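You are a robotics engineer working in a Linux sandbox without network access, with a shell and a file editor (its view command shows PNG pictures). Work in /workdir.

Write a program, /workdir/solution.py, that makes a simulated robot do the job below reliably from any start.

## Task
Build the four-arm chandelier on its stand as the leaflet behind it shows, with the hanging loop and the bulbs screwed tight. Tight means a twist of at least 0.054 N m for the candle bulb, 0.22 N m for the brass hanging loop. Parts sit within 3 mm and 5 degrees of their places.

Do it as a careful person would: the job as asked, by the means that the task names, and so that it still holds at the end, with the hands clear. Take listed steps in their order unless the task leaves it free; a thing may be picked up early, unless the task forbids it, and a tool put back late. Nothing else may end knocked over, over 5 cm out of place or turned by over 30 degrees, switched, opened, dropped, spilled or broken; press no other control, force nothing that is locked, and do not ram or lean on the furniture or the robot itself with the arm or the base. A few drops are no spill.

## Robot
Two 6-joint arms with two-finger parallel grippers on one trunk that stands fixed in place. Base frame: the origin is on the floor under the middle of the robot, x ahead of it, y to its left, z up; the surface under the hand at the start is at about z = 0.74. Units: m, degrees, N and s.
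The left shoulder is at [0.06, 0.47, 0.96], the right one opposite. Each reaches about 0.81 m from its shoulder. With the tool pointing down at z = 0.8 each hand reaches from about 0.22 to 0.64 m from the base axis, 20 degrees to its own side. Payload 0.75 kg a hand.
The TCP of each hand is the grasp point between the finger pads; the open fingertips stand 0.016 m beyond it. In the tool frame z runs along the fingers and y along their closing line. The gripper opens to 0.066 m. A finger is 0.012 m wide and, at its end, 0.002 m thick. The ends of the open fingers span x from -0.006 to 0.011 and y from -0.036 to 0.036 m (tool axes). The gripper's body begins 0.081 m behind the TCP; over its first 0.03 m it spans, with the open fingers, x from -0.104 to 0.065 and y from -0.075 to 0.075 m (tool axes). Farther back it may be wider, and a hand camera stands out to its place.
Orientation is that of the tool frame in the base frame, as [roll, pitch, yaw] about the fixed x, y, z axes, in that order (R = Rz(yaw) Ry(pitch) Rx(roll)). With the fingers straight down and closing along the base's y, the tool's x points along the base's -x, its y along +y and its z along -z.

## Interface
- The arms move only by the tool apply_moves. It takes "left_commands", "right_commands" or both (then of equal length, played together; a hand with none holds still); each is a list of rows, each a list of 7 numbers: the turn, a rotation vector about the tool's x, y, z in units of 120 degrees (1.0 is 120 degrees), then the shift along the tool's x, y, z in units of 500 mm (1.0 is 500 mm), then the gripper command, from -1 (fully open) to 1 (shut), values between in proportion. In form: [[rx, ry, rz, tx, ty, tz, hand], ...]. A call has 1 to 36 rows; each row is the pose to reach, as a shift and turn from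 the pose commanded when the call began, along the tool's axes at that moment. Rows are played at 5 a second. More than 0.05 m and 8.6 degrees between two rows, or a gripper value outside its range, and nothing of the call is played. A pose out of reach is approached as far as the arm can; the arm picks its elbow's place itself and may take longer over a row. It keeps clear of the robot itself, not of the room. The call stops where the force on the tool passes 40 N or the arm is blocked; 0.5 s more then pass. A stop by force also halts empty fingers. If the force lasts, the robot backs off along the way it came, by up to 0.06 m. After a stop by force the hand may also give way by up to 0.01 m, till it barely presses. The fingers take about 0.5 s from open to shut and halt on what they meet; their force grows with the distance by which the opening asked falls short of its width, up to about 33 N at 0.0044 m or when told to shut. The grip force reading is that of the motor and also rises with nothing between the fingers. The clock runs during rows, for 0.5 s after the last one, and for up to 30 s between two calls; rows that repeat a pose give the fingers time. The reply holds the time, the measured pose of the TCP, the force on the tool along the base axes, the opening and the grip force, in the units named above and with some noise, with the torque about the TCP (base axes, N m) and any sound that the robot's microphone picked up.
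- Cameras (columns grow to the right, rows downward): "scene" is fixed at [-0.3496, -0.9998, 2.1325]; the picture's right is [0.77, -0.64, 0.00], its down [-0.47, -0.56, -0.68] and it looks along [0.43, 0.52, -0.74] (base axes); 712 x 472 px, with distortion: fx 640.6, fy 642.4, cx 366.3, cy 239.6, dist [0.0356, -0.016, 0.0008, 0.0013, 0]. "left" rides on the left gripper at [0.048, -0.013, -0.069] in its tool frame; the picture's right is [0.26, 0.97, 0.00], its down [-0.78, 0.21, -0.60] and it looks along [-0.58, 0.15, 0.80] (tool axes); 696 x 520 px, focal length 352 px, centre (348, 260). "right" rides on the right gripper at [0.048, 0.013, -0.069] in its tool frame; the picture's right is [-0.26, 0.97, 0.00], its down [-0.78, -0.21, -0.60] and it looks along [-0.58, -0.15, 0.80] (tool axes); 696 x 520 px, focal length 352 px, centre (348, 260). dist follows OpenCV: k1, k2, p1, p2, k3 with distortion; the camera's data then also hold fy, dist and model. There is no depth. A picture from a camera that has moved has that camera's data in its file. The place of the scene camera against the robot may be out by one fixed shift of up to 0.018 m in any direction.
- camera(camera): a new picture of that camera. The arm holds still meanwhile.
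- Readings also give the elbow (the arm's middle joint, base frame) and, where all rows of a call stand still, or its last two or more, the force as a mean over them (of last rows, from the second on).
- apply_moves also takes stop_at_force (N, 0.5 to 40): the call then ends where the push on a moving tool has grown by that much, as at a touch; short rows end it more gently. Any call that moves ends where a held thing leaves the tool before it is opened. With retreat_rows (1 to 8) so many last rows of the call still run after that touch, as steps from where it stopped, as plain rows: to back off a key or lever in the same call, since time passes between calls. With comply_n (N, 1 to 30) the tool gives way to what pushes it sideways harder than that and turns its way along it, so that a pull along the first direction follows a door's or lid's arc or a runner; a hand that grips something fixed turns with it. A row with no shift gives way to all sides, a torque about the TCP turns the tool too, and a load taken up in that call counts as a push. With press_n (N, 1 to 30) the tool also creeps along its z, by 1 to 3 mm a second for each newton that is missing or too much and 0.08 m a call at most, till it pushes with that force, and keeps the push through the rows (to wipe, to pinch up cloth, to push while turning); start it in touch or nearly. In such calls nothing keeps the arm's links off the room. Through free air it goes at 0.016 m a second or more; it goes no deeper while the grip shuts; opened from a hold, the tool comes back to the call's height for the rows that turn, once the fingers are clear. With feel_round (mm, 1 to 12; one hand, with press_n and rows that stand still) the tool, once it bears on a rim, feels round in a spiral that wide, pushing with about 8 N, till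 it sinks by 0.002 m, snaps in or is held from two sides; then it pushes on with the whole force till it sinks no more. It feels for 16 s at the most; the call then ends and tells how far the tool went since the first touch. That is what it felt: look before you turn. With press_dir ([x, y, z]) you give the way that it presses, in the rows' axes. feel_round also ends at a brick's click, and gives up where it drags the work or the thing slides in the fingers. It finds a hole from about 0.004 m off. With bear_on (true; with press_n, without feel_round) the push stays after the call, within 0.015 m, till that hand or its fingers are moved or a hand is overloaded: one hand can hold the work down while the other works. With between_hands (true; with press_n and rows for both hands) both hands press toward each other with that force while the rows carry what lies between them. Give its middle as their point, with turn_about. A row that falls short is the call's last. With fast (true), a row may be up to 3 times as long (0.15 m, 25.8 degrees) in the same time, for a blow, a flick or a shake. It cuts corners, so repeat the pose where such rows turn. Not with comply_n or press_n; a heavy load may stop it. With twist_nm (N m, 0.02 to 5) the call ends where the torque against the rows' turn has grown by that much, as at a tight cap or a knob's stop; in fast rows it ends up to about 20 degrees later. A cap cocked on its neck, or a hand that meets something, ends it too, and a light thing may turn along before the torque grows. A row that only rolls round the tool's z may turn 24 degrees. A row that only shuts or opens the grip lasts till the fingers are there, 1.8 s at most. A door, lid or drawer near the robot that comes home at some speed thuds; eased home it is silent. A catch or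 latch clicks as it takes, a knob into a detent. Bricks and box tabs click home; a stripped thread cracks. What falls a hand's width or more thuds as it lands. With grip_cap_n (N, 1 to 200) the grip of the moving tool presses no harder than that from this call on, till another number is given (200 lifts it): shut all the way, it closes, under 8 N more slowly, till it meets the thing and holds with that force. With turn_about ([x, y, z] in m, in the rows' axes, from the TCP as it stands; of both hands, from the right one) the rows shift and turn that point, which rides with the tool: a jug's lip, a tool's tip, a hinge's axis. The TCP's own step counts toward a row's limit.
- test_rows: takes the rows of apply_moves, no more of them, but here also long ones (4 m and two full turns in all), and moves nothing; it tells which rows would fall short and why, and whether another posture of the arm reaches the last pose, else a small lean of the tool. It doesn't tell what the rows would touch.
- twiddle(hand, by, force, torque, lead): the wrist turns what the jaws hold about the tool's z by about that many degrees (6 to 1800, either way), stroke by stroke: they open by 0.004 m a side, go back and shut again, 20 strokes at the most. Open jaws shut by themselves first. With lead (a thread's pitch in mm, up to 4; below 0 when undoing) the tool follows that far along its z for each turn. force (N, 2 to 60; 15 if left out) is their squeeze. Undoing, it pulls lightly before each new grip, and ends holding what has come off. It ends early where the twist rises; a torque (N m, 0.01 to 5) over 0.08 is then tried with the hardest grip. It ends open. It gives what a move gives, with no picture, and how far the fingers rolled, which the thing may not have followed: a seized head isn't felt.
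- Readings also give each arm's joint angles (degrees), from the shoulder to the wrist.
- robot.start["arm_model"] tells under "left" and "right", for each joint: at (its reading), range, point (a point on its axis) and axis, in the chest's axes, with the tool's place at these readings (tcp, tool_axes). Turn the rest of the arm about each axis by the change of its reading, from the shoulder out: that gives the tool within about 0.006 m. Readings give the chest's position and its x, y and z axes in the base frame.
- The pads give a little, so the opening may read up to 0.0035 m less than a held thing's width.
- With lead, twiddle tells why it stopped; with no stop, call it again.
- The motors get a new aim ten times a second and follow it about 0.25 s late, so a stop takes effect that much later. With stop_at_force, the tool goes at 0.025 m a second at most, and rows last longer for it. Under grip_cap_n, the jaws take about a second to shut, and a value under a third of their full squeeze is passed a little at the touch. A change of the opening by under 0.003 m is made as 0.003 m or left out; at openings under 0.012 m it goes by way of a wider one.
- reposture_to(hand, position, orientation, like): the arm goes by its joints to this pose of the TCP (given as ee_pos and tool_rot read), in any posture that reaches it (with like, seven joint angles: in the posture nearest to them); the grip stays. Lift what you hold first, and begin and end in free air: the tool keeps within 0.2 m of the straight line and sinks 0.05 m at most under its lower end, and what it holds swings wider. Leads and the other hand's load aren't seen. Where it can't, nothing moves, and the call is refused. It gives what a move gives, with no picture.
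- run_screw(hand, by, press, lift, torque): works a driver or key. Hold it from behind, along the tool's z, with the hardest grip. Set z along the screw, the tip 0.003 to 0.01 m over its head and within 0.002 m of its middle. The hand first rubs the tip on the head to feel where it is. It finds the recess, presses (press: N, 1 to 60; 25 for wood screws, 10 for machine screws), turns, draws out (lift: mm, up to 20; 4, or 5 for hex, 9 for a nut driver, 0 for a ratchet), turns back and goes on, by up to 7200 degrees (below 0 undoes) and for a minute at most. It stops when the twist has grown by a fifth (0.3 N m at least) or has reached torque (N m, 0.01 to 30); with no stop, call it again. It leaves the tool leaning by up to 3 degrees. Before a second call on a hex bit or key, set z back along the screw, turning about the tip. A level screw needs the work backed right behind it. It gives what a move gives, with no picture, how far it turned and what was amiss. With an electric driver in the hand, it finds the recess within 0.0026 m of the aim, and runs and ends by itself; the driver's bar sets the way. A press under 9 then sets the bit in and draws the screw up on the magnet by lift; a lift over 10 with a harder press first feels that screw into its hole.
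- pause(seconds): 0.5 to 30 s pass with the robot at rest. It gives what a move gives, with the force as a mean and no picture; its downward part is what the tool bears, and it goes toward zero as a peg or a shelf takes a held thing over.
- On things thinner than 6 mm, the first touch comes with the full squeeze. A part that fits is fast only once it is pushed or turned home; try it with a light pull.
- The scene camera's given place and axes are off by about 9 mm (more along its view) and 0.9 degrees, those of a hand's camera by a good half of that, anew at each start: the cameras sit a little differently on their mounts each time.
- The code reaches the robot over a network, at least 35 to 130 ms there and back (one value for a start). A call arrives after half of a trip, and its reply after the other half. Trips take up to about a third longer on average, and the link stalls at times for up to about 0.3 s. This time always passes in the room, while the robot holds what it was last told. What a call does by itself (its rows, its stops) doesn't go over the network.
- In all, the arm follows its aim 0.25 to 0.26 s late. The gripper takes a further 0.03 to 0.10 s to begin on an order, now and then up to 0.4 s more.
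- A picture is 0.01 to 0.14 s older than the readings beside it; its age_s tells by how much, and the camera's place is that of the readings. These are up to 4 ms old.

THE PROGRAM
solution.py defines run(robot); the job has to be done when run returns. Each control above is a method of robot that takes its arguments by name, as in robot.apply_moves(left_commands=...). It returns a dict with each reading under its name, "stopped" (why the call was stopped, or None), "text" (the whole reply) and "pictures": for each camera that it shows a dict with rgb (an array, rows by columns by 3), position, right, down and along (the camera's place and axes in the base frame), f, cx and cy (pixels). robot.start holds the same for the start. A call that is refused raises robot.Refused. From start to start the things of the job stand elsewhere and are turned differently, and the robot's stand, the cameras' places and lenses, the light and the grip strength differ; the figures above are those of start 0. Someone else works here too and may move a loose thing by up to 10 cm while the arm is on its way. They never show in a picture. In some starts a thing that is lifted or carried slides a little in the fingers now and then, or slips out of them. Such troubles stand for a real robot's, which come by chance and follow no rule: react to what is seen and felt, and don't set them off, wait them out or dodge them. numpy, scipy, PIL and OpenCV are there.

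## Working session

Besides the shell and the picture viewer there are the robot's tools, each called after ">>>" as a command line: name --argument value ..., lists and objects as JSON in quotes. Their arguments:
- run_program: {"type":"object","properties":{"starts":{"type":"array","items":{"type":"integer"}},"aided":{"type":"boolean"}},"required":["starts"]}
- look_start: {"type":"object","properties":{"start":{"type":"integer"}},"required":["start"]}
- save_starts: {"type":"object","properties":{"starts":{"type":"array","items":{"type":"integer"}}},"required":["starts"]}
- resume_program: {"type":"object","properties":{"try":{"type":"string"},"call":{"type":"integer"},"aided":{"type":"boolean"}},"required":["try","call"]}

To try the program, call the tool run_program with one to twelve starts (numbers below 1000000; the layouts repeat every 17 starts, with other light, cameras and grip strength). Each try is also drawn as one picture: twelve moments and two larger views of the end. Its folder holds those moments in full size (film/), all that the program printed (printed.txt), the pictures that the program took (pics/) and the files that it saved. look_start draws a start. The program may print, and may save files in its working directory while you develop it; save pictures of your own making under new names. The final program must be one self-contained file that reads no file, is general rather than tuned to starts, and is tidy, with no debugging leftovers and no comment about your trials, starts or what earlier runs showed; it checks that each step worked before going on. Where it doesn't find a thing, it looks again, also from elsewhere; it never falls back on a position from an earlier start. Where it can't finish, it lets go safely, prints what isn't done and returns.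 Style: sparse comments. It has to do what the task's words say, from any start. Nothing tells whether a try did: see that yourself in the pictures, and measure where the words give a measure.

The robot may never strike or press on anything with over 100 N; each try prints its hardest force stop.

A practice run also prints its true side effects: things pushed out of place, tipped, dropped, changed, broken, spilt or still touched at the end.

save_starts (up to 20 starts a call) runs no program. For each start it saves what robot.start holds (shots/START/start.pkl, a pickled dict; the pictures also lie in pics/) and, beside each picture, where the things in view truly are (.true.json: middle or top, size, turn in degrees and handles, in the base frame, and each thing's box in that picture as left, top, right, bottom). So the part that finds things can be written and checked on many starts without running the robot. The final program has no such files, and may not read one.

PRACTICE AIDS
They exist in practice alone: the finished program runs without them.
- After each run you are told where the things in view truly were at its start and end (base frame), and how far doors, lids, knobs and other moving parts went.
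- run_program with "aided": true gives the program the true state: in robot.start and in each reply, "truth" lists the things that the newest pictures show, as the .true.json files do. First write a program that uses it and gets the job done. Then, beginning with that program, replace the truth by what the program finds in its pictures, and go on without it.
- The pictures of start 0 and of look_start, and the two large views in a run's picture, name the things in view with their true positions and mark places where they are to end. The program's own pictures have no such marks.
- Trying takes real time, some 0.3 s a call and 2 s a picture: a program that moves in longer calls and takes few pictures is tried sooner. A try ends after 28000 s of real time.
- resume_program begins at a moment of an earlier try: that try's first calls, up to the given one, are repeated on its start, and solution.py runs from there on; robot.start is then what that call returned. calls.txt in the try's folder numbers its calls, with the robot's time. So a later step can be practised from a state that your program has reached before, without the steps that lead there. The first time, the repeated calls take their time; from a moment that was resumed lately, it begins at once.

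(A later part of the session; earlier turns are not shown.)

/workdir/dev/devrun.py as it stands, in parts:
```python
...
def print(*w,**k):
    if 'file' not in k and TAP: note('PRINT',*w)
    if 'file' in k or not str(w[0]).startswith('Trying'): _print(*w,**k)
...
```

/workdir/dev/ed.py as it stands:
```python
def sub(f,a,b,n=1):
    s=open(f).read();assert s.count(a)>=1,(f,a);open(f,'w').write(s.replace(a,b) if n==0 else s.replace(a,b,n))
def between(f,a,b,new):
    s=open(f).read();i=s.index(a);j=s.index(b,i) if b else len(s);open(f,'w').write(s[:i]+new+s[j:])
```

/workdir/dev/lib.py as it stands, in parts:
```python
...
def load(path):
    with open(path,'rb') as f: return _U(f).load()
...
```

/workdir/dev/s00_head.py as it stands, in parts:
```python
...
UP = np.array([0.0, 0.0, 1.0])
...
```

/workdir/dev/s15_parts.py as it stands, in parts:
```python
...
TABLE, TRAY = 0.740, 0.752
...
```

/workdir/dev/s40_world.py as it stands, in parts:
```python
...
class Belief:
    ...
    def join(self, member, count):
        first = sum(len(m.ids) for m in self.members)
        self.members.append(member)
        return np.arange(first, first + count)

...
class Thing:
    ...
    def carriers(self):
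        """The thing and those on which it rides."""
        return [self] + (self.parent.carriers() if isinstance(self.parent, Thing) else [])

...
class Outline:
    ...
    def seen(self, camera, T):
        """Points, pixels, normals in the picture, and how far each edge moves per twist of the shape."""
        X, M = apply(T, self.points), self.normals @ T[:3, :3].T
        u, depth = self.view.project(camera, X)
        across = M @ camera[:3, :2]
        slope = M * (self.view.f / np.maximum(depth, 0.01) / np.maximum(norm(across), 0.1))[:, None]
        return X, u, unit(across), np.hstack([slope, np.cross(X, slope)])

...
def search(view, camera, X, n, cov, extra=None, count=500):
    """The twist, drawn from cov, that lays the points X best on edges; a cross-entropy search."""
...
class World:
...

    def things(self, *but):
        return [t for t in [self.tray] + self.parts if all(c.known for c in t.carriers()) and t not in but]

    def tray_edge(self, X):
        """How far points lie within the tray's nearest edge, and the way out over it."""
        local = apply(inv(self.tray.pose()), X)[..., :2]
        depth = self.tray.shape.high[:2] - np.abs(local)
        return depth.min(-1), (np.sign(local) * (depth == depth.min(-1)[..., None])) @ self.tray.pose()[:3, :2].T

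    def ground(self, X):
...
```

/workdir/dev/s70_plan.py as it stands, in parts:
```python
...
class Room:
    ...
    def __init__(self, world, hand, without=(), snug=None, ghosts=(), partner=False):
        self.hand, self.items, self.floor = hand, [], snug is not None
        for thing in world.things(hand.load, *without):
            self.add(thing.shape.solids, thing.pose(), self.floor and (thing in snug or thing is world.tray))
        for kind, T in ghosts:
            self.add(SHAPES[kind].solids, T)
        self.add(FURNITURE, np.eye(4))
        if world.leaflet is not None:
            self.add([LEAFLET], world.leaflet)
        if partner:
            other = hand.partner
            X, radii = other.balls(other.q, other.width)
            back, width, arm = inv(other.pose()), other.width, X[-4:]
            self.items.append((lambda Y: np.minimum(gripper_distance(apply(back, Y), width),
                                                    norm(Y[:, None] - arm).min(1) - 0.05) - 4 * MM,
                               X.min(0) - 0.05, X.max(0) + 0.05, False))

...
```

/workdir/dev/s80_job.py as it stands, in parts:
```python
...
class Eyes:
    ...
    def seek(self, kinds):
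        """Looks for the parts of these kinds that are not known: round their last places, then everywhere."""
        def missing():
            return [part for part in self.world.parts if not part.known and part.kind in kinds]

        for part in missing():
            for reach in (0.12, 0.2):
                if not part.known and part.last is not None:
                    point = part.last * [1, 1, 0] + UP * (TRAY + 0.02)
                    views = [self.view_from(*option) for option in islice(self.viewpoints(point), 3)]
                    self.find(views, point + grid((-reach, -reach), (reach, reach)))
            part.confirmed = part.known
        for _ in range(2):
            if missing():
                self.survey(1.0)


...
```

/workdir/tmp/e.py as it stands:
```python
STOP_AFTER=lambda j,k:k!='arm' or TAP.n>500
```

View /workdir/tmp/m.jpg

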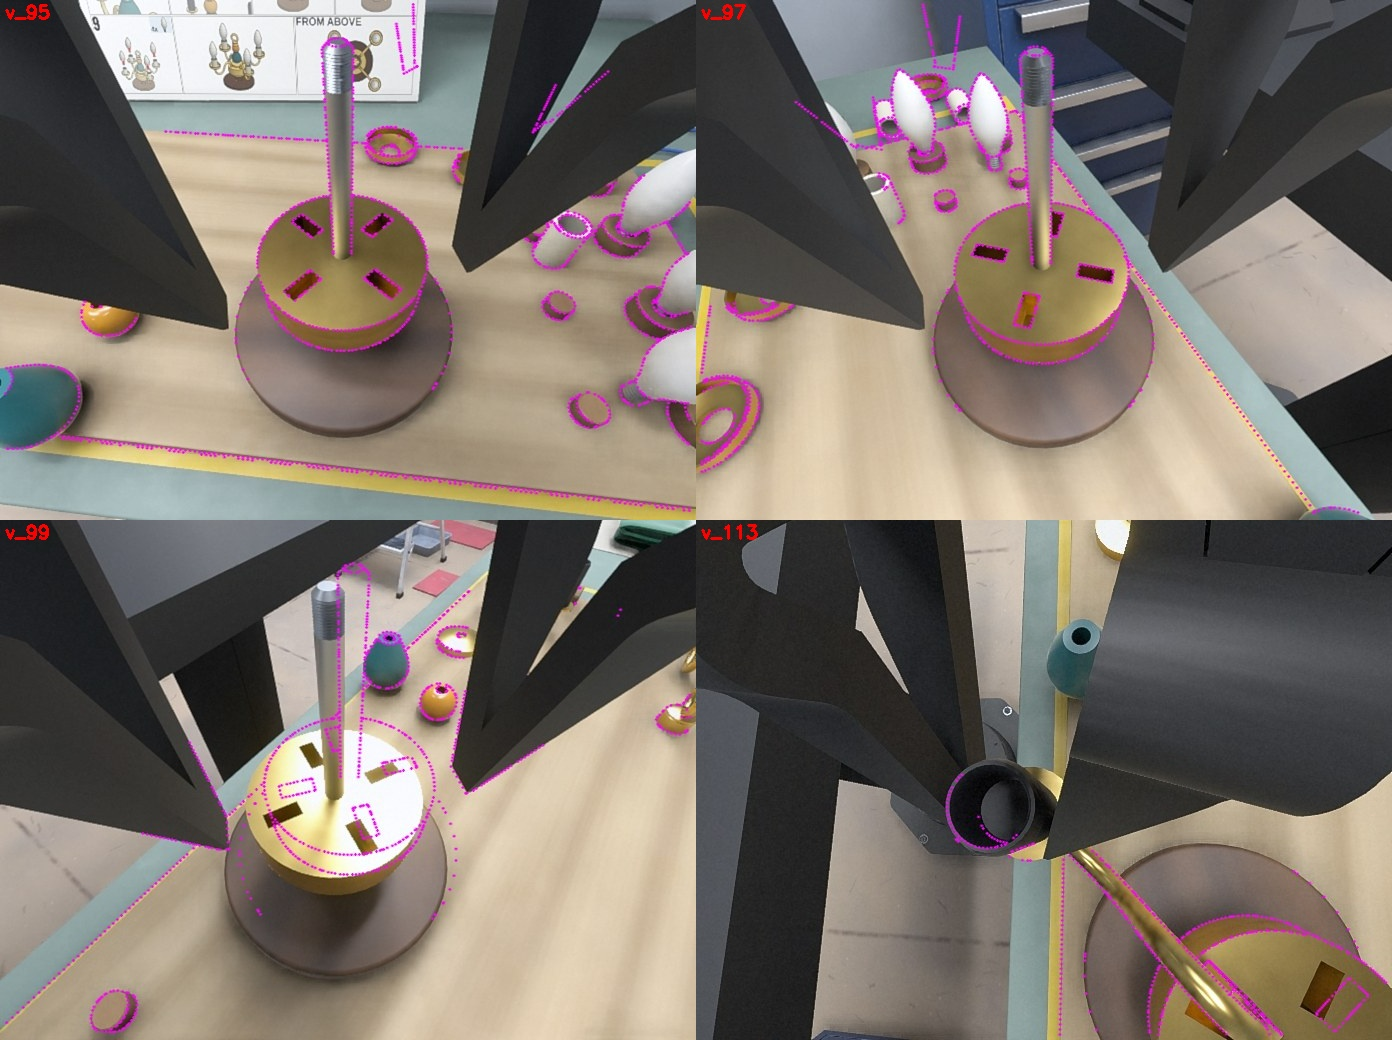

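```bash
cd /workdir; python - <<'E'
import pickle,numpy as np
L={n:r for n,_,_,r in pickle.load(open(f'runs/025_start11/log.pkl','rb'))}
for n in range(90,101): print(n,[(t['centre'],t.get('yaw'),t.get('tilt')) for t in L[n].get('truth',[]) if 'body' in t['name']], L[n]['right_ee_pos'],L[n]['right_tool_rot'])
E
```

```text
90 [([0.424, -0.21, 0.849], -80.0, 0)] [0.4207, -0.2123, 0.8797] [179.2, 17.4, -144.8]
91 [([0.423, -0.214, 0.849], -83.0, 0)] [0.4192, -0.2167, 0.8799] [179.5, 17.3, -144.8]
92 [([0.423, -0.214, 0.848], -84.0, 0)] [0.4171, -0.2167, 0.879] [179.5, 17.0, -144.4]
93 [([0.423, -0.214, 0.848], -84.0, 0)] [0.39, -0.2325, 0.9179] [179.4, 17.3, -144.2]
94 [([0.423, -0.214, 0.848], -84.0, 0)] [0.358, -0.2208, 0.926] [177.6, 1.1, -159.0]Traceback (most recent call last):
  File "<stdin>", line 3, in <module>
KeyError: 'right_ee_pos'
```

```bash
cd /workdir; python - <<'E'
import pickle,numpy as np
L={n:r for n,_,_,r in pickle.load(open(f'runs/025_start11/log.pkl','rb'))}
for n in range(94,101): print(n,[(t['centre'],t.get('yaw'),t.get('tilt')) for t in L[n].get('truth',[]) if 'body' in t['name']], L[n].get('right_ee_pos'),L[n].get('right_tool_rot'))
E
```

```text
94 [([0.423, -0.214, 0.848], -84.0, 0)] [0.358, -0.2208, 0.926] [177.6, 1.1, -159.0]
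95 [([0.423, -0.214, 0.848], -84.0, 0)] None None
96 [([0.423, -0.214, 0.848], -84.0, 0)] [0.4421, -0.1618, 0.927] [-179.5, -2.7, 81.4]
97 [([0.423, -0.214, 0.848], -84.0, 0)] None None
98 [([0.423, -0.228, 0.848], -72.0, 0)] [0.4541, -0.2632, 0.9286] [-176.9, 1.4, -38.8]
99 [([0.423, -0.228, 0.848], -72.0, 0)] None None
100 [([0.423, -0.228, 0.848], -72.0, 0)] [0.2532, -0.412, 1.0585] [177.4, 2.0, -163.2]
```

```bash
cd /workdir/dev; python - <<'E'
from ed import *
sub('s40_world.py','''    def things(self, *but):
        return [t for t in [self.tray] + self.parts if all(c.known for c in t.carriers()) and t not in but]
''','''    def things(self, *but):
        return [t for t in [self.tray] + self.parts if all(c.known for c in t.carriers()) and t not in but]

    def obstacles(self, *but):
        """The known things, and a lost chandelier where it was last seen."""
        lost = not self.body.known and self.body.last is not None
        return self.things(*but) + [t for t in self.parts if lost and t not in but and self.body in t.carriers()
                                    and (t.known or t is self.body)]
''')
sub('s70_plan.py','for thing in world.things(hand.load, *without):','for thing in world.obstacles(hand.load, *without):')
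sub('s80_job.py','point = part.last * [1, 1, 0] + UP * (TRAY + 0.02)','point = part.last * [1, 1, 0] + UP * (TRAY + (0.09 if part is self.body else 0.02))')
E
cd ..; export OMP_NUM_THREADS=1 OPENBLAS_NUM_THREADS=1; timeout 400 python dev/fake.py 0 2>&1 | tail -5;  echo "STOP_AFTER=lambda j,k:TAP.n>1150" > tmp/e.py; dev/mk.sh tmp/e.py
```

```text
[ 856   6.8] plan bulb right cost 0.000 take 0.000 grip 7 fit
[ 867   6.8] deliver bulb right 0.000 fit
[ 867   6.8]    put slope 0 bulb right drop 0 q [38.0, 37.0, 57.0, 0.0, 86.0, -116.0]
The chandelier is built.
SUMMARY 0 fitted 20 sim 914 calls 400 looks 151 relays 4 cpu 7
```

>>> run_program --starts '[9,13,14,15,1,3,4,6,7,8,10,16]' --aided true

```text
start 9: the program ran to its end; ended at 2239 s after 817 calls; force stops 6, the hardest at 40 N; side effects: ch arm3 on the floor; ch cover on the floor; picture: runs/026_start9/film.png
truly, at the start (base frame, m): brass chandelier body middle [0.594, -0.048, 0.848], turned -89.0 degrees; curved brass arm middle [0.427, 0.263, 0.793], turned -89.0 degrees; brass drip pan middle [0.417, -0.171, 0.759], turned 146.0 degrees; ivory candle sleeve middle [0.634, -0.333, 0.772], turned 36.0 degrees; curved brass arm middle [0.51, 0.241, 0.793], turned 115.0 degrees; brass drip pan middle [0.439, -0.255, 0.759], turned 74.0 degrees; ivory candle sleeve middle [0.439, -0.454, 0.76], turned 86.0 degrees; curved brass arm middle [0.577, 0.264, 0.793], turned -89.0 degrees; brass drip pan middle [0.581, -0.233, 0.759], turned -89.0 degrees; ivory candle sleeve middle [0.648, -0.451, 0.76], turned -174.0 degrees; curved brass arm middle [0.65, 0.265, 0.793], turned -89.0 degrees; brass drip pan middle [0.672, -0.179, 0.759], turned -98.0 degrees; ivory candle sleeve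 middle [0.544, -0.478, 0.753], turned -177.0 degrees; brass clamping plate middle [0.376, 0.066, 0.756], turned 99.0 degrees; teal baluster middle [0.4, -0.029, 0.778], turned 22.0 degrees; amber bead middle [0.596, 0.12, 0.767], turned -176.0 degrees
truly, at the end (base frame, m): brass chandelier body middle [0.417, -0.223, 0.848], turned 28.0 degrees; curved brass arm middle [0.491, -0.246, 0.855], turned -17.0 degrees; brass drip pan middle [0.61, -0.522, 0.747], turned -111.0 degrees; ivory candle sleeve middle [0.629, -0.323, 0.772], turned 38.0 degrees; curved brass arm middle [0.44, -0.148, 0.855], turned 73.0 degrees; brass drip pan middle [0.452, -0.524, 0.747], turned 145.0 degrees; ivory candle sleeve middle [0.439, -0.454, 0.76], turned 86.0 degrees; curved brass arm middle [0.394, -0.297, 0.855], turned -107.0 degrees; brass drip pan middle [0.54, -0.568, 0.747], turned -75.0 degrees; ivory candle sleeve middle [0.648, -0.451, 0.76], turned -174.0 degrees; curved brass arm middle [0.222, -0.033, 0.054], turned 110.0 degrees; brass drip pan middle [0.432, 0.023, 0.759], turned -116.0 degrees; ivory candle sleeve middle [0.544, -0.478, 0.753], turned -177.0 degrees; brass clamping plate middle [0.46, 0.189, 0.006], turned -5.0 degrees; teal baluster middle [0.381, -0.03, 0.778], turned 25.0 degrees; amber bead middle [0.571, 0.127, 0.767], turned -173.0 degrees
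Giving up: the next arm cannot be fitted.
Not done: 1 x arm not fitted; 1 x plate not fitted; 1 x baluster not fitted; 1 x bead not fitted; 1 x loop not fitted; 4 x pan not fitted; 4 x sleeve not fitted; 4 x bulb not fitted.

start 13: the simulator could not run this start; take another

start 14: the simulator could not run this start; take another

start 15: the simulator could not run this start; take another

start 1: the program ran to its end; ended at 930 s after 620 calls; force stops 0; side effects: none; picture: runs/026_start1/film.png
truly, at the start (base frame, m): brass chandelier body middle [0.495, -0.105, 0.848], turned -90.0 degrees; curved brass arm middle [0.331, 0.207, 0.793], turned -90.0 degrees; brass drip pan middle [0.324, -0.135, 0.759], turned -108.0 degrees; ivory candle sleeve middle [0.364, -0.384, 0.772], turned 65.0 degrees; curved brass arm middle [0.406, 0.207, 0.793], turned -90.0 degrees; brass drip pan middle [0.378, -0.232, 0.759], turned -30.0 degrees; ivory candle sleeve middle [0.59, -0.376, 0.772], turned -71.0 degrees; curved brass arm middle [0.488, 0.191, 0.793], turned 83.0 degrees; brass drip pan middle [0.48, -0.29, 0.759], turned -90.0 degrees; ivory candle sleeve middle [0.48, -0.37, 0.772], turned -90.0 degrees; curved brass arm middle [0.554, 0.207, 0.793], turned -90.0 degrees; brass drip pan middle [0.558, -0.25, 0.759], turned 16.0 degrees; ivory candle sleeve middle [0.423, -0.517, 0.76], turned -96.0 degrees; brass clamping plate middle [0.33, 0.08, 0.758], turned -90.0 degrees; teal baluster middle [0.303, -0.012, 0.778], turned -64.0 degrees; amber bead middle [0.48, 0.08, 0.767], turned -90.0 degrees
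truly, at the end (base frame, m): brass chandelier body middle [0.365, -0.161, 0.848], turned -40.0 degrees; curved brass arm middle [0.359, -0.084, 0.855], turned 95.0 degrees; brass drip pan middle [0.506, -0.537, 0.747], turned 11.0 degrees; ivory candle sleeve middle [0.364, -0.384, 0.772], turned 65.0 degrees; curved brass arm middle [0.288, -0.168, 0.855], turned -175.0 degrees; brass drip pan middle [0.391, -0.579, 0.747], turned 47.0 degrees; ivory candle sleeve middle [0.59, -0.376, 0.772], turned -71.0 degrees; curved brass arm middle [0.442, -0.155, 0.855], turned 5.0 degrees; brass drip pan middle [0.48, -0.29, 0.759], turned -90.0 degrees; ivory candle sleeve middle [0.48, -0.37, 0.772], turned -90.0 degrees; curved brass arm middle [0.371, -0.239, 0.855], turned -85.0 degrees; brass drip pan middle [0.558, -0.25, 0.759], turned 16.0 degrees; ivory candle sleeve middle [0.423, -0.517, 0.76], turned -96.0 degrees; brass clamping plate middle [0.524, -0.183, 0.758], turned -13.0 degrees; teal baluster middle [0.303, -0.012, 0.778], turned -64.0 degrees; amber bead middle [0.48, 0.08, 0.767], turned -90.0 degrees
Giving up: the next plate cannot be fitted.
Not done: 1 x plate not fitted; 1 x baluster not fitted; 1 x bead not fitted; 1 x loop not fitted; 4 x pan not fitted; 4 x sleeve not fitted; 4 x bulb not fitted.

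start 3: the program ran to its end; ended at 2700 s after 1191 calls; force stops 2, the hardest at 58 N; side effects: ch arm2 is still touched; picture: runs/026_start3/film.png
truly, at the start (base frame, m): brass chandelier body middle [0.495, -0.055, 0.848], turned -90.0 degrees; curved brass arm middle [0.331, 0.257, 0.793], turned -90.0 degrees; brass drip pan middle [0.32, 0.028, 0.759], turned -25.0 degrees; ivory candle sleeve middle [0.356, -0.327, 0.772], turned -151.0 degrees; curved brass arm middle [0.406, 0.257, 0.793], turned -90.0 degrees; brass drip pan middle [0.461, -0.475, 0.747], turned -136.0 degrees; ivory candle sleeve middle [0.463, -0.298, 0.772], turned 97.0 degrees; curved brass arm middle [0.481, 0.257, 0.793], turned -90.0 degrees; brass drip pan middle [0.441, -0.185, 0.759], turned 50.0 degrees; ivory candle sleeve middle [0.304, -0.32, 0.772], turned -130.0 degrees; curved brass arm middle [0.552, 0.259, 0.793], turned -66.0 degrees; brass drip pan middle [0.581, -0.221, 0.759], turned 44.0 degrees; ivory candle sleeve middle [0.665, -0.386, 0.754], turned -130.0 degrees; brass clamping plate middle [0.33, 0.13, 0.758], turned -90.0 degrees; teal baluster middle [0.352, -0.139, 0.778], turned 147.0 degrees; amber bead middle [0.49, 0.076, 0.767], turned -48.0 degrees
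truly, at the end (base frame, m): brass chandelier body middle [0.284, -0.153, 0.85], turned -156.0 degrees; curved brass arm middle [0.356, -0.182, 0.855], turned -21.0 degrees; brass drip pan middle [0.396, -0.197, 0.859], turned -45.0 degrees; ivory candle sleeve middle [0.33, -0.042, 0.878], turned -68.0 degrees; curved brass arm middle [0.313, -0.082, 0.857], turned 68.0 degrees; brass drip pan middle [0.174, -0.111, 0.868], turned 8.0 degrees; ivory candle sleeve middle [0.396, -0.198, 0.876], turned -118.0 degrees; curved brass arm middle [0.213, -0.126, 0.861], turned 159.0 degrees; brass drip pan middle [0.242, -0.267, 0.862], turned -73.0 degrees; ivory candle sleeve middle [0.175, -0.112, 0.884], turned 101.0 degrees; curved brass arm middle [0.257, -0.226, 0.857], turned -110.0 degrees; brass drip pan middle [0.329, -0.043, 0.861], turned 100.0 degrees; ivory candle sleeve middle [0.242, -0.267, 0.878], turned 135.0 degrees; brass clamping plate middle [0.284, -0.154, 0.847], turned 156.0 degrees; teal baluster middle [0.285, -0.154, 0.879], turned -151.0 degrees; amber bead middle [0.284, -0.154, 0.92], turned -83.0 degrees

start 4: the simulator could not run this start; take another

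start 6: the simulator could not run this start; take another

start 7: the simulator could not run this start; take another

start 8: the simulator could not run this start; take another

start 10: the program ran to its end; ended at 2534 s after 1156 calls; force stops 2, the hardest at 42 N; side effects: ch bulb2 on the floor; ch bulb3 on the floor; picture: runs/026_start10/film.png
truly, at the start (base frame, m): brass chandelier body middle [0.495, -0.055, 0.848], turned -90.0 degrees; curved brass arm middle [0.331, 0.257, 0.793], turned -90.0 degrees; brass drip pan middle [0.291, -0.225, 0.759], turned -179.0 degrees; ivory candle sleeve middle [0.439, -0.461, 0.76], turned -130.0 degrees; curved brass arm middle [0.406, 0.257, 0.793], turned -90.0 degrees; brass drip pan middle [0.38, -0.256, 0.759], turned -143.0 degrees; ivory candle sleeve middle [0.3, -0.327, 0.772], turned -179.0 degrees; curved brass arm middle [0.481, 0.257, 0.793], turned -90.0 degrees; brass drip pan middle [0.329, -0.112, 0.759], turned -19.0 degrees; ivory candle sleeve middle [0.306, -0.474, 0.753], turned 4.0 degrees; curved brass arm middle [0.554, 0.257, 0.793], turned -90.0 degrees; brass drip pan middle [0.557, -0.179, 0.759], turned 176.0 degrees; ivory candle sleeve middle [0.569, -0.478, 0.753], turned 178.0 degrees; brass clamping plate middle [0.345, 0.066, 0.758], turned 178.0 degrees; teal baluster middle [0.49, 0.07, 0.778], turned -166.0 degrees; amber bead middle [0.304, -0.003, 0.767], turned -79.0 degrees
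truly, at the end (base frame, m): brass chandelier body middle [0.354, 0.051, 0.852], turned 86.0 degrees; curved brass arm middle [0.297, -0.001, 0.858], turned -138.0 degrees; brass drip pan middle [0.436, -0.038, 0.858], turned -145.0 degrees; ivory candle sleeve middle [0.276, 0.139, 0.887], turned -174.0 degrees; curved brass arm middle [0.303, 0.108, 0.863], turned 132.0 degrees; brass drip pan middle [0.446, 0.128, 0.866], turned -63.0 degrees; ivory candle sleeve middle [0.266, -0.03, 0.878], turned 129.0 degrees; curved brass arm middle [0.406, -0.007, 0.855], turned -48.0 degrees; brass drip pan middle [0.276, 0.14, 0.87], turned 142.0 degrees; ivory candle sleeve middle [0.446, 0.128, 0.882], turned 93.0 degrees; curved brass arm middle [0.413, 0.101, 0.86], turned 40.0 degrees; brass drip pan middle [0.266, -0.029, 0.862], turned 80.0 degrees; ivory candle sleeve middle [0.436, -0.039, 0.874], turned -1.0 degrees; brass clamping plate middle [0.354, 0.051, 0.85], turned 50.0 degrees; teal baluster middle [0.355, 0.05, 0.882], turned -95.0 degrees; amber bead middle [0.355, 0.048, 0.923], turned 56.0 degrees

start 16: the simulator could not run this start; take another
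```

```bash
cd /workdir; free -m; df -h . | tail -1; for d in runs/026_*; do echo $d $(ls -l --time-style=+%H:%M:%S -tr $d/b_*.pkl | sed -n '1p;$p' | awk '{print $6,$7}' | sed 's#runs/[^/]*/##g') $(ls $d/b_*.pkl | wc -l) $(tail -1 $d/log.txt | cut -c1-80) $(du -sh $d | cut -f1); done
```

```text
               total        used        free      shared  buff/cache   available
Mem:            3984         362        3017          13         848        3621
Swap:              0           0           0
/dev/vda        252G   11G   71G  13% /
runs/026_start1 07:16:29 b_5.pkl 08:00:54 b_615.pkl 167 [ 930 #620] cpu 201.5272 241M
runs/026_start10 07:17:16 b_5.pkl 09:28:39 b_1156.pkl 314 [2534 #1156] cpu 620.0662 478M
runs/026_start13 07:15:43 b_5.pkl 07:22:00 b_75.pkl 25 [ 168 #79] STOP apply_moves {} stopped in row 4 (right hand): the force on the t 35M
runs/026_start14 07:15:39 b_5.pkl 08:11:15 b_688.pkl 194 [1122 #684] deliver loop right 3.5963 put 279M
runs/026_start15 07:15:45 b_5.pkl 08:42:18 b_677.pkl 195 [1330 #677] MISSING loop 291M
runs/026_start16 07:16:31 b_5.pkl 08:17:21 b_704.pkl 239 [ 930 #704] sunk arm 0.8182 depth 0.0212 droop -0.9869 off [ 0.001 -0. ] w 0.0 355M
runs/026_start3 07:17:17 b_5.pkl 10:33:14 b_1191.pkl 347 [2700 #1191] cpu 670.3987 471M
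runs/026_start4 07:15:43 b_5.pkl 08:11:24 b_765.pkl 200 [1249 #765] locate 0.5335 321M
runs/026_start6 07:17:18 b_5.pkl 08:07:52 b_657.pkl 166 [1167 #676] step 0.3624 lag 1.6905 q5 35.4221 0.0338 [ 0.369 -0.279 0.939] 250M
runs/026_start7 07:16:35 b_5.pkl 08:11:55 b_714.pkl 181 [1238 #714] sunk sleeve 0.8902 depth 0.0101 droop 0.1608 off [-0.001 0. ] w 0 273M
runs/026_start8 07:16:24 b_5.pkl 08:11:15 b_717.pkl 181 [1174 #717] plan bulb right cost 0.0000 take 0.0000 grip 7 fit 252M
runs/026_start9 07:17:11 b_5.pkl 09:10:43 b_816.pkl 313 [2239 #817] cpu 1283.7722 460M
```

```bash
cd /workdir; dmesg 2>/dev/null | tail -15 | cut -c1-220; ls runs/026_start4 | grep -v -E "^(b_|v_|cp_)"; cat runs/026_start4/printed.txt 2>/dev/null | tail -5; for s in 13 14 15 16 4 6 7 8; do echo == $s; tail -3 runs/026_start$s/log.txt | cut -c1-200; done; uptime
```

```text
log.txt
pics
printed.txt
solution.py
== 13
[ 166 #77]      settle [-0.502  0.102 -0.586] q [-0.01  0.18 -0.27  0.17  0.31  0.09]
[ 167 #78] shut 0.0008 width 0.0095 for 0.0098
[ 168 #79] STOP apply_moves {} stopped in row 4 (right hand): the force on the tool passed its limit at 40 N (the readings are from after the stop); the commanded pose is now the measured one | t: 168
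== 14
[1122 #684] MISSING pan
[1122 #684] CHECKPOINT mount loop 0
[1122 #684] deliver loop right 3.5963 put
== 15
[1330 #677]    look 674 left fin0.97 fin0.87 tra0.74 bod0.07 arm0.06 arm0.12 arm0.22 arm0.17 pla0.05 bal0.12 bea0.18 pan0.68 pan0.65 bul0.79
[1330 #677]    look 677 right fin0.99 fin0.99 tra0.62 bod0.56 arm0.03 arm0.02 arm0.07 arm0.01 pla0.84 bal0.58 bea0.25 sle0.05
[1330 #677] MISSING loop
== 16
[ 920 #702] sunk arm 0.8258 depth 0.0101 droop -1.6750 off [ 0.001 -0.001] w 0.0000
[ 930 #704]    look 704 left tra0.61 bod0.78 arm0.82
[ 930 #704] sunk arm 0.8182 depth 0.0212 droop -0.9869 off [ 0.001 -0.   ] w 0.0000
== 4
[1249 #765]    look 765 right tra0.80 pan0.77 sle0.74 bul0.86
[1249 #765] watch sleeve 0.7417 [-0.8  0.2 -0.4 -0.3 -2.9 -0.4]
[1249 #765] locate 0.5335
== 6
[1164 #674] stroke 2 turned 1082.6475 twist -0.0019 free False z 0.9387
[1166 #675]   step 0.3347 lag 1.9350 q5 32.6776 0.0338 [ 0.369 -0.279  0.939]
[1167 #676]   step 0.3624 lag 1.6905 q5 35.4221 0.0338 [ 0.369 -0.279  0.939]
== 7
[1238 #713] probe sleeve 0 miss 0.0019 depth 0.0106 off [-0.001 -0.   ] w 0.0000
[1238 #714]    look 714 right tra0.65 bod0.74 arm0.78 arm0.90 arm0.71 arm0.55 pla0.62 bal0.57 pan0.65 pan0.85 sle0.69 sle0.89
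[1238 #714] sunk sleeve 0.8902 depth 0.0101 droop 0.1608 off [-0.001  0.   ] w 0.0000
== 8
[1174 #717] rests bulb 0 0.9227 [-0.5 -0.1  2.4  0.1 -1.2 -0.4]
[1174 #717] CHECKPOINT mount bulb 1
[1174 #717] plan bulb right cost 0.0000 take 0.0000 grip 7 fit
 10:37:49 up 12:20,  0 users,  load average: 0.63, 0.37, 0.19
```

```bash
cd /workdir; cat > tmp/ev.py <<'E'
import sys,re
run=sys.argv[1]
for s in sys.argv[2:]:
    print('==',s);out=[];last=None
    for l in open(f'runs/{run}_start{s}/log.txt'):
        m=re.match(r'\[\s*(\d+) #(\d+)\] (.*)',l)
        if not m: continue
        n,t=m.group(2),m.group(3)
        if t.startswith('CHECKPOINT'):
            k=t[11:].replace('mount ','')
            if k!=last: out.append(f'{n}:{k}');last=k
        elif t.startswith('PRINT'): out.append(f'{n}!'+t[6:].replace('Trying again: ','').replace('the ','').rstrip('.')[:34])
        elif t.startswith('STOP') and 'twist' not in t: out.append(f'{n}#STOP')
        elif t.startswith('SOUND'): out.append(f'{n}#'+t[6:26])
        elif t.startswith('set down'): out.append(f'{n}#setdown')
        elif t.startswith('MISSING') and not (out and out[-1].startswith(n+'?')): out.append(f'{n}?'+t[8:])
    print(' | '.join(out))
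E
python tmp/ev.py 026 1 3 4 6 7 8 10 14 15 16 9 13
```

```text
== 1
57:body | 82#setdown | 86!pan cannot be brought to its place | 133:room | 133:arm 0 | 173:arm 1 | 206:arm 2 | 296!arm has slid in fingers | 331:arm 3 | 384:plate 0 | 404!plate has slid in fingers | 418!plate has slid in fingers | 428!plate has slid in fingers | 516!plate does not go on | 522#setdown | 527!plate cannot be brought to its pla | 553#setdown | 555#STOP | 557!plate is not recognised in fingers | 589!plate has slid in fingers | 599!plate has slid in fingers | 615#setdown | 619!plate is not recognised in fingers | 619!Giving up: next plate cannot be fi | 619:end | 620!Not done: 1 x plate not fitted; 1 
== 3
55:body | 103:room | 103:arm 0 | 142:arm 1 | 183:arm 2 | 226:arm 3 | 268:plate 0 | 288:baluster 0 | 331:bead 0 | 369:loop 0 | 472:pan 0 | 494:pan 1 | 523:pan 2 | 541:pan 3 | 561:sleeve 0 | 582:sleeve 1 | 606:sleeve 2 | 631:sleeve 3 | 649:bulb 0 | 691:bulb 1 | 745!bulb slipped out of fingers | 784!bulb is not where it was put | 830#STOP | 850#STOP | 866:bulb 2 | 873?bulb | 879?bulb | 885?bulb | 891?bulb | 917?bulb | 943?bulb | 949?bulb | 952#STOP | 953!way is blocked | 955#STOP | 956!way is blocked | 963?bulb | 969?bulb | 975?bulb | 982?bulb | 1008?bulb | 1034?bulb | 1040?bulb | 1047?bulb | 1054?bulb | 1061?bulb | 1087?bulb | 1113?bulb | 1113!no bulb can be picked up | 1120?bulb | 1127?bulb | 1133?bulb | 1139?bulb | 1165?bulb | 1191?bulb
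== 4
28?pan | 54?pan | 80:body | 106#STOP | 111!pan is not where it was | 125#setdown | 129!pan cannot be brought to its place | 170:room | 170:arm 0 | 199:arm 1 | 263:arm 2 | 306:arm 3 | 351:plate 0 | 370:baluster 0 | 413:bead 0 | 462:loop 0 | 554:pan 0 | 583:pan 1 | 603:pan 2 | 628:pan 3 | 646:sleeve 0 | 670:sleeve 1 | 687!sleeve has slid in fingers | 728:sleeve 2
== 6
28:body | 75:room | 89:arm 0 | 113:arm 1 | 150:arm 2 | 192:arm 3 | 232:plate 0 | 253:baluster 0 | 282:bead 0 | 307:loop 0 | 383:pan 0 | 409:pan 1 | 428:pan 2 | 451:pan 3 | 475:sleeve 0 | 505:sleeve 1 | 526:sleeve 2 | 571:sleeve 3 | 595:bulb 0 | 635:bulb 1
== 7
80:body | 99!pan is not where it was | 162:room | 177:arm 0 | 204:arm 1 | 246:arm 2 | 294:arm 3 | 334:plate 0 | 356:baluster 0 | 376:bead 0 | 420:loop 0 | 535:pan 0 | 548!pan was not gripped well | 558!body is not where it was | 564?pan | 582:pan 1 | 600:pan 2 | 624:pan 3 | 650:sleeve 0 | 670:sleeve 1 | 694:sleeve 2
== 8
57:body | 123:room | 137:arm 0 | 183:arm 1 | 227:arm 2 | 269:arm 3 | 305:plate 0 | 325:baluster 0 | 349:bead 0 | 406:loop 0 | 486:pan 0 | 511:pan 1 | 533:pan 2 | 557:pan 3 | 585:sleeve 0 | 609:sleeve 1 | 628:sleeve 2 | 654:sleeve 3 | 678:bulb 0 | 717:bulb 1
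== 10
28:body | 59!pan is not where it was | 96#STOP | 115#STOP | 140:room | 140:arm 0 | 182:arm 1 | 223:arm 2 | 268:arm 3 | 324:plate 0 | 345:baluster 0 | 367:bead 0 | 386:loop 0 | 396#STOP | 397!loop slipped out of fingers | 495:pan 0 | 514:pan 1 | 538:pan 2 | 559:pan 3 | 583:sleeve 0 | 609:sleeve 1 | 633:sleeve 2 | 658:sleeve 3 | 676:bulb 0 | 733#STOP | 734!bulb slipped out of fingers | 744!bulb has slid in fingers | 771!bulb is not where it was put | 806!bulb is not where it was put | 815!body is not where it was | 821?body | 827?body | 839?bulb | 855#STOP | 899#STOP | 914:bulb 1 | 977!bulb slipped out of fingers | 983?bulb | 989?bulb | 995?bulb | 1001?bulb | 1009?bulb | 1017?bulb | 1040?bulb | 1066?bulb | 1073?bulb | 1079?bulb | 1085?bulb | 1092?bulb | 1098?bulb | 1104?bulb | 1130?bulb | 1156?bulb
== 14
28?pan | 54?pan | 80?pan | 80:body | 129?pan | 129:room | 144:arm 0 | 173:arm 1 | 206:arm 2 | 246:arm 3 | 287:plate 0 | 317!plate was not gripped well | 323?plate | 329?plate | 353?pan | 406:baluster 0 | 450:bead 0 | 503:loop 0 | 576#STOP | 600#STOP | 612#STOP | 623!loop does not go on | 629?pan | 642!loop does not go on | 648?pan | 660!loop does not go on | 666?pan | 678!loop does not go on | 684?pan
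== 15
61:body | 100#STOP | 135#STOP | 152#STOP | 179:room | 179:arm 0 | 207:arm 1 | 237:arm 2 | 276:arm 3 | 291!arm has moved | 325:plate 0 | 344:baluster 0 | 350#STOP | 351!baluster slipped out of fingers | 360!baluster is not where it was | 389:bead 0 | 417:loop 0 | 520#STOP | 521!loop slipped out of fingers | 529?loop | 535?loop | 560?loop | 586?loop | 594?loop | 601?loop | 626?loop | 652?loop | 660?loop | 667#STOP | 668!way is blocked | 677?loop
== 16
28?body | 200!arm has slid in fingers | 229!arm has slid in fingers | 402:body | 424:room | 455:arm 0 | 479:arm 1 | 575!arm has slid in fingers | 576#STOP | 577#STOP | 577!way is blocked | 579#STOP | 580!way is blocked | 583!arm slipped out of fingers | 635!arm has slid in fingers | 689!arm has slid in fingers
== 9
60:body | 123:room | 160:arm 0 | 201:arm 1 | 240:arm 2 | 304:arm 3 | 312#STOP | 315#STOP | 316#STOP | 316!way is blocked | 318#STOP | 319#STOP | 319!way is blocked | 321#STOP | 322!way is blocked | 325#setdown | 329!arm is not recognised in fingers | 335?arm | 341?arm | 366?arm | 392?arm | 400?arm | 407?arm | 432?arm | 458?arm | 465?arm | 471?arm | 496!no arm can be picked up | 502?arm | 508?arm | 534?arm | 560?arm | 566?arm | 572?arm | 598?arm | 624?arm | 630?arm | 636?arm | 662?arm | 688?arm | 694?arm | 700?arm | 726?arm | 752?arm | 758?arm | 764?arm | 790?arm | 816?arm | 816!Giving up: next arm cannot be fitt | 816:end | 817!Not done: 1 x arm not fitted; 1 x 
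== 13
28:body | 64#STOP | 79#STOP
```

```bash
cd /workdir; cat > tmp/tr.py <<'E'
import pickle,sys,re,numpy as np,os
# log lines with the true body pose
run,s,a,b=sys.argv[1],sys.argv[2],int(sys.argv[3]),int(sys.argv[4])
d=f'runs/{run}_start{s}'
L={n:r for n,_,_,r in pickle.load(open(d+'/log.pkl','rb'))} if os.path.exists(d+'/log.pkl') else {}
X=os.environ.get('X','look|settle|CHECK');K=os.environ.get('K','body');last=None
for l in open(d+'/log.txt'):
    m=re.match(r'\[\s*(\d+) #(\d+)\] (.*)',l)
    if not m or not a<=int(m.group(2))<=b or re.search(X,m.group(3)): continue
    n=int(m.group(2));t=re.sub(r'(\d\.\d{3})\d',r'\1',re.sub(r' +',' ',m.group(3)))[:int(os.environ.get('W',110))]
    tr=' '.join(f"{np.round(np.array(x['centre'])*1000).astype(int).tolist()} y{x['yaw']:.0f} t{x['tilt']}" for x in L.get(n,{}).get('truth',[]) if re.search(K,x['name']))
    print(n,t,'   <<'+tr if tr!=last and tr else '');last=tr or last
E
python tmp/tr.py 026 3 369 472; python tmp/tr.py 026 3 649 866
```

```text
369 rests bead 0 0.730 [-0.5 0.5 0.6 0.1 -0. -0. ]    <<[372, -150, 848] y-113 t0
369 plan loop left cost 3.309 take 0.057 grip 3 put 
371 grasp loop support 0.754 moved [ 0. 1. 0. -0. 0. -1.8] 
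376 shut 0.001 width 0.003 for 0.007 
378 watch loop 0.800 [-0.8 -0.4 -1.5 0.3 0.6 -0.3] 
378 deliver loop left 3.254 put 
380 watch loop 0.833 [ 0.3 -0.1 -0.6 -0. 0.7 -0.6] 
382 down loop height 0.001 drop 0 
385 rests loop 0 0.796 [ 0.3 -0.5 0. 0.2 0.7 -1.6] 
385 plan loop right cost 4.126 take 0.764 grip 69 put 
388 grasp loop support 0.768 moved [ 0.2 -0.3 0.2 0.1 -0.1 1.2] 
391 shut 0.000 width 0.026 for 0.026 
393 watch loop 0.774 [ 0.4 -0. -0.2 0.2 -0.7 1.5] 
393 deliver loop right 3.363 put 
395 watch loop 0.777 [ 0.1 0. -0.1 -0. -0. 0.4] 
397 down loop height -0.000 drop 0 
400 rests loop 0 0.771 [ 2.8 0.4 0.2 0.6 -0.4 1.7] 
400 plan loop right cost 0.000 take 0.000 grip 4 fit 
402 grasp loop support 0.737 moved [ 0.2 -0.8 0.2 -0.2 0.2 -0.5] 
409 shut 0.000 width 0.004 for 0.007 
411 watch loop 0.807 [ 0.5 0.3 0.2 -0.1 -0.6 1.3] 
411 deliver loop right 0.003 fit 
413 watch loop 0.867 [ 0.2 0. -0.2 0. -0.3 -0.4] 
413 locate 0.850 
415 watch loop 0.899 [ 0.1 0.1 -0.2 -0.1 -0.1 -0.4] 
415 locate 0.843 
423 probe loop 0 miss 0.001 depth 0.004 off [-0.002 -0.001] w 0.000 
424 sunk loop 0.856 depth 0.003 droop -0.358 off [-0.001 -0. ] w 0.000 
425 down loop height -0.000 drop 0 
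431 stroke 0 turned 447.202 twist 0.075 free True z 0.980 
435 stroke 1 turned 626.147 twist 0.084 free True z 0.980 
439 stroke 2 turned 805.081 twist 0.081 free True z 0.980 
443 stroke 3 turned 984.226 twist 0.113 free True z 0.979 
447 stroke 4 turned 1163.696 twist 0.052 free True z 0.978 
451 stroke 5 turned 1342.996 twist 0.040 free True z 0.978 
455 stroke 6 turned 1521.527 twist 0.048 free True z 0.978 
460 stroke 7 turned 1700.988 twist 0.035 free True z 0.978 
464 STOP apply_moves {'twist_nm': 0.12} stopped in row 25 (right hand): the torque grew by the amount asked; the c 
464 stroke 8 turned 1816.862 twist -0.196 free False z 0.978 
465  step 0.203 lag 2.031 q5 96.870 0.004 [ 0.371 -0.149 0.978] 
466  step 0.264 lag 1.831 q5 102.070 0.004 [ 0.371 -0.149 0.978] 
467  step 0.319 lag 2.344 q5 106.558 0.004 [ 0.371 -0.149 0.978] 
468  step 0.402 lag 2.631 q5 111.271 0.004 [ 0.371 -0.149 0.978] 
469  step 0.459 lag 3.153 q5 115.749 0.004 [ 0.371 -0.149 0.978] 
472 rests loop 0 0.761 [ 0.2 0.5 -1.4 -0.4 -0.6 0. ] 
472 plan pan right cost 0.218 take 0.106 grip 3 fit 
649 rests sleeve 0 0.884 [ 0. 0.7 0.8 -0.3 -0.6 -0. ]    <<[372, -150, 848] y-113 t0
649 plan bulb right cost 0.000 take 0.000 grip 7 fit 
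651 grasp bulb support 0.968 moved [-0.1 -0. -0. 0. -0. -0. ] 
654 shut 0.000 width 0.033 for 0.035 
656 watch bulb 0.870 [-1. -0.4 1.2 0.2 -0.6 0. ] 
656 deliver bulb right 0.004 fit 
658 watch bulb 0.686 [ 0. 0. -0.2 -0. -0.1 0.5] 
658 locate 0.775 
660 watch bulb 0.679 [ 0. -0. -0.1 0. 0. 0. ] 
660 locate 0.810 
667 probe bulb 0 miss 0.001 depth 0.010 off [ 0.001 -0.002] w 0.000 
668 sunk bulb 0.724 depth 0.010 droop -0.417 off [0. 0.] w 0.000 
669 down bulb height 0.001 drop 0 
676 stroke 0 turned 584.710 twist -0.012 free True z 0.936 
680 stroke 1 turned 896.898 twist 0.066 free True z 0.934 
686 STOP apply_moves {'twist_nm': 0.06} stopped in row 7 (right hand): the torque grew by the amount asked; the co 
686 stroke 2 turned 1084.295 twist -0.036 free False z 0.933 
687  step 0.194 lag 1.275 q5 34.074 0.033 [ 0.325 -0.036 0.933] 
688  step 0.222 lag 1.197 q5 36.652 0.033 [ 0.325 -0.036 0.933] 
691 rests bulb 0 0.931 [-0.4 -0. 1.6 -0.1 -0.5 -0.1] 
691 plan bulb right cost 0.730 take 0.730 grip 7 fit 
694 grasp bulb support 0.954 moved [-0.7 -0.1 -0. 0. -0. -0. ] 
698 shut 0.001 width 0.033 for 0.035 
700 watch bulb 0.857 [-1.1 -0.5 1. 0.5 -0.9 0.1] 
700 deliver bulb right 0.010 fit 
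702 watch bulb 0.691 [-0. -0.1 0. 0. -0.2 0. ] 
702 locate 0.791 
704 watch bulb 0.679 [-0. -0.1 -0.1 0.1 0. 0. ] 
704 locate 0.818 
712 probe bulb 0 miss 0.003 depth 0.010 off [-0. 0.] w 0.000 
713 sunk bulb 0.687 depth 0.010 droop -0.019 off [ 0.001 -0.001] w 0.000 
714 down bulb height 0.000 drop 0 
721 stroke 0 turned 592.827 twist -0.005 free True z 0.936 
725 stroke 1 turned 905.295 twist 0.019 free True z 0.936 
731 STOP apply_moves {'twist_nm': 0.06} stopped in row 7 (right hand): the torque grew by the amount asked; the co 
731 stroke 2 turned 1082.858 twist -0.160 free False z 0.935 
732  step 0.286 lag 1.684 q5 23.271 0.033 [ 0.255 -0.19 0.935] 
733  step 0.269 lag 1.736 q5 25.719 0.033 [ 0.255 -0.19 0.935] 
736 rests bulb 0 0.937 [-0.3 -0.2 4.1 0.1 -0.8 -0.1] 
739 grasp bulb support 0.918 moved [ 0.3 -0.1 -0.3 -0. 0.1 -0. ] 
742 shut 0.000 width 0.033 for 0.034 
743 sunk bulb 0.894 depth 0.018 droop -0.082 off [ 0. -0.001] w 0.000 
745 PRINT Trying again: the bulb slipped out of the fingers.    <<[372, -149, 848] y-114 t0
745 plan bulb right cost 0.000 take 0.000 grip 7 fit 
747 grasp bulb support 0.924 moved [-0.2 -0.1 -0. 0. -0. -0. ]    <<[368, -157, 848] y-106 t0
750 shut 0.000 width 0.033 for 0.035 
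752 watch bulb 0.848 [-1.6 -0.3 1.4 0.1 -0.7 0.1] 
752 deliver bulb right 0.005 fit 
754 watch bulb 0.659 [-0. -0. -0. 0. -0.1 -0.1]    <<[356, -156, 848] y-117 t0
754 locate 0.350 
756 watch bulb 0.566 [-0. 0. -0.2 -0.1 -0.5 0. ]    <<[347, -177, 848] y-135 t0
756 locate 0.129 
764 probe bulb 0 miss 0.000 depth 0.012 off [-0.001 0.001] w 0.000    <<[328, -192, 848] y-156 t0
765 sunk bulb 0.818 depth 0.012 droop -0.352 off [-0.001 0.002] w 0.000 
766 down bulb height -0.003 drop 0 
777 regrip width 0.000    <<[329, -183, 848] y-165 t0
780 rests bulb 0 0.030 [0. 0. 0. 0. 0. 0.] 
780 locate 0.300 
782 rests bulb 1 0.373 [ 1. 0.7 -10.9 -2.1 3.4 0.4] 
782 locate 0.150 
784 rests bulb 2 0.331 [ -0.3 0.1 -10.1 -0.4 -0.8 0. ] 
784 locate 0.108 
784 PRINT Trying again: the bulb is not where it was put. 
784 plan bulb right cost 0.000 take 0.000 grip 7 fit 
786 grasp bulb support 0.940 moved [-0.2 -0.3 -0. 0. -0. -0. ] 
789 shut 0.001 width 0.033 for 0.035 
791 watch bulb 0.827 [-1.7 -0.3 1. 0.1 -1.4 -0. ] 
791 deliver bulb right 0.019 fit 
793 watch bulb 0.863 [ 0.2 -0.1 -0.1 0.1 0.1 -0.3] 
793 locate 0.714 
795 watch bulb 0.861 [ 0.1 -0.1 -0.1 0.1 0.1 0.1] 
795 locate 0.300 
797 probe bulb 0 miss 0.001 depth 0.010 off [0.001 0.001] w 0.000 
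798 sunk bulb 0.882 depth 0.010 droop 0.095 off [0.001 0.001] w 0.000 
799 down bulb height 0.000 drop 0 
805 stroke 0 turned 576.034 twist 0.081 free True z 0.936 
809 stroke 1 turned 888.148 twist 0.081 free True z 0.937 
814 STOP apply_moves {'twist_nm': 0.06} stopped in row 36 (right hand): the torque grew by the amount asked; the c 
814 stroke 2 turned 1067.599 twist -0.119 free False z 0.939 
815  step 0.151 lag 1.252 q5 26.255 0.033 [ 0.43 -0.245 0.94 ] 
816  step 0.131 lag 1.131 q5 28.876 0.033 [ 0.43 -0.245 0.94 ] 
817  step 0.083 lag 1.062 q5 31.445 0.033 [ 0.43 -0.245 0.94 ] 
818  step 0.221 lag 1.394 q5 33.613 0.033 [ 0.43 -0.245 0.939] 
819  step 0.370 lag 2.160 q5 35.347 0.033 [ 0.43 -0.246 0.939] 
822 rests bulb 0 0.941 [-0.5 0.1 2.5 -1. -0.9 -0.1] 
825 grasp bulb support 0.918 moved [ 0.1 -0.4 0.6 0.1 -0.2 -0.2] 
828 shut 0.000 width 0.033 for 0.035 
829 sunk bulb 0.875 depth 0.018 droop -0.213 off [0.001 0.001] w 0.000 
830 STOP apply_moves {} None | t: 1598.0 left_ee_pos: [0.244, 0.415, 1.057] left_tool_rot: [-176.7, -0.8, 166.4] l    <<[328, -184, 849] y-166 t0
830 down bulb height -0.003 drop 0 
836 STOP apply_moves {'twist_nm': 0.06} stopped in row 2 (right hand): the torque grew by the amount asked; the co    <<[328, -184, 848] y-166 t0
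836 stroke 0 turned 2.575 twist -0.015 free False z 0.936 
837  step 0.038 lag 1.471 q5 -151.216 0.033 [ 0.432 -0.248 0.936] 
838  step 0.130 lag 1.808 q5 -149.053 0.033 [ 0.432 -0.248 0.936] 
839  step 0.239 lag 1.810 q5 -146.555 0.033 [ 0.432 -0.248 0.936] 
842 rests bulb 0 0.931 [-0.3 0.3 3.8 -0.7 -0.8 -0.3] 
845 grasp bulb support 0.904 moved [ 0.1 -0.2 -0.1 0.1 -0. -0.1] 
848 shut 0.000 width 0.033 for 0.035 
849 sunk bulb 0.928 depth 0.019 droop 1.153 off [0. 0.] w 0.000 
850 STOP apply_moves {} None | t: 1636.4 left_ee_pos: [0.244, 0.415, 1.057] left_tool_rot: [-176.7, -0.8, 166.4] l 
850 down bulb height -0.003 drop 0 
857 STOP apply_moves {'twist_nm': 0.06} stopped in row 5 (right hand): the torque grew by the amount asked; the co 
857 stroke 0 turned 67.860 twist -0.060 free False z 0.934 
858  step 0.101 lag 1.072 q5 -86.195 0.033 [ 0.428 -0.248 0.935]    <<[328, -184, 848] y-167 t0
859  step 0.071 lag 1.192 q5 -83.816 0.033 [ 0.428 -0.248 0.935] 
860  step 0.151 lag 1.332 q5 -81.456 0.033 [ 0.429 -0.248 0.935] 
861  step 0.037 lag 1.058 q5 -78.681 0.033 [ 0.428 -0.248 0.935] 
862  step 0.230 lag 1.812 q5 -76.935 0.033 [ 0.428 -0.248 0.935] 
863  step 0.272 lag 1.722 q5 -74.345 0.033 [ 0.428 -0.248 0.934] 
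866 rests bulb 0 0.910 [-0.2 -0. 3.4 -0.4 -0.8 -0. ] 
```

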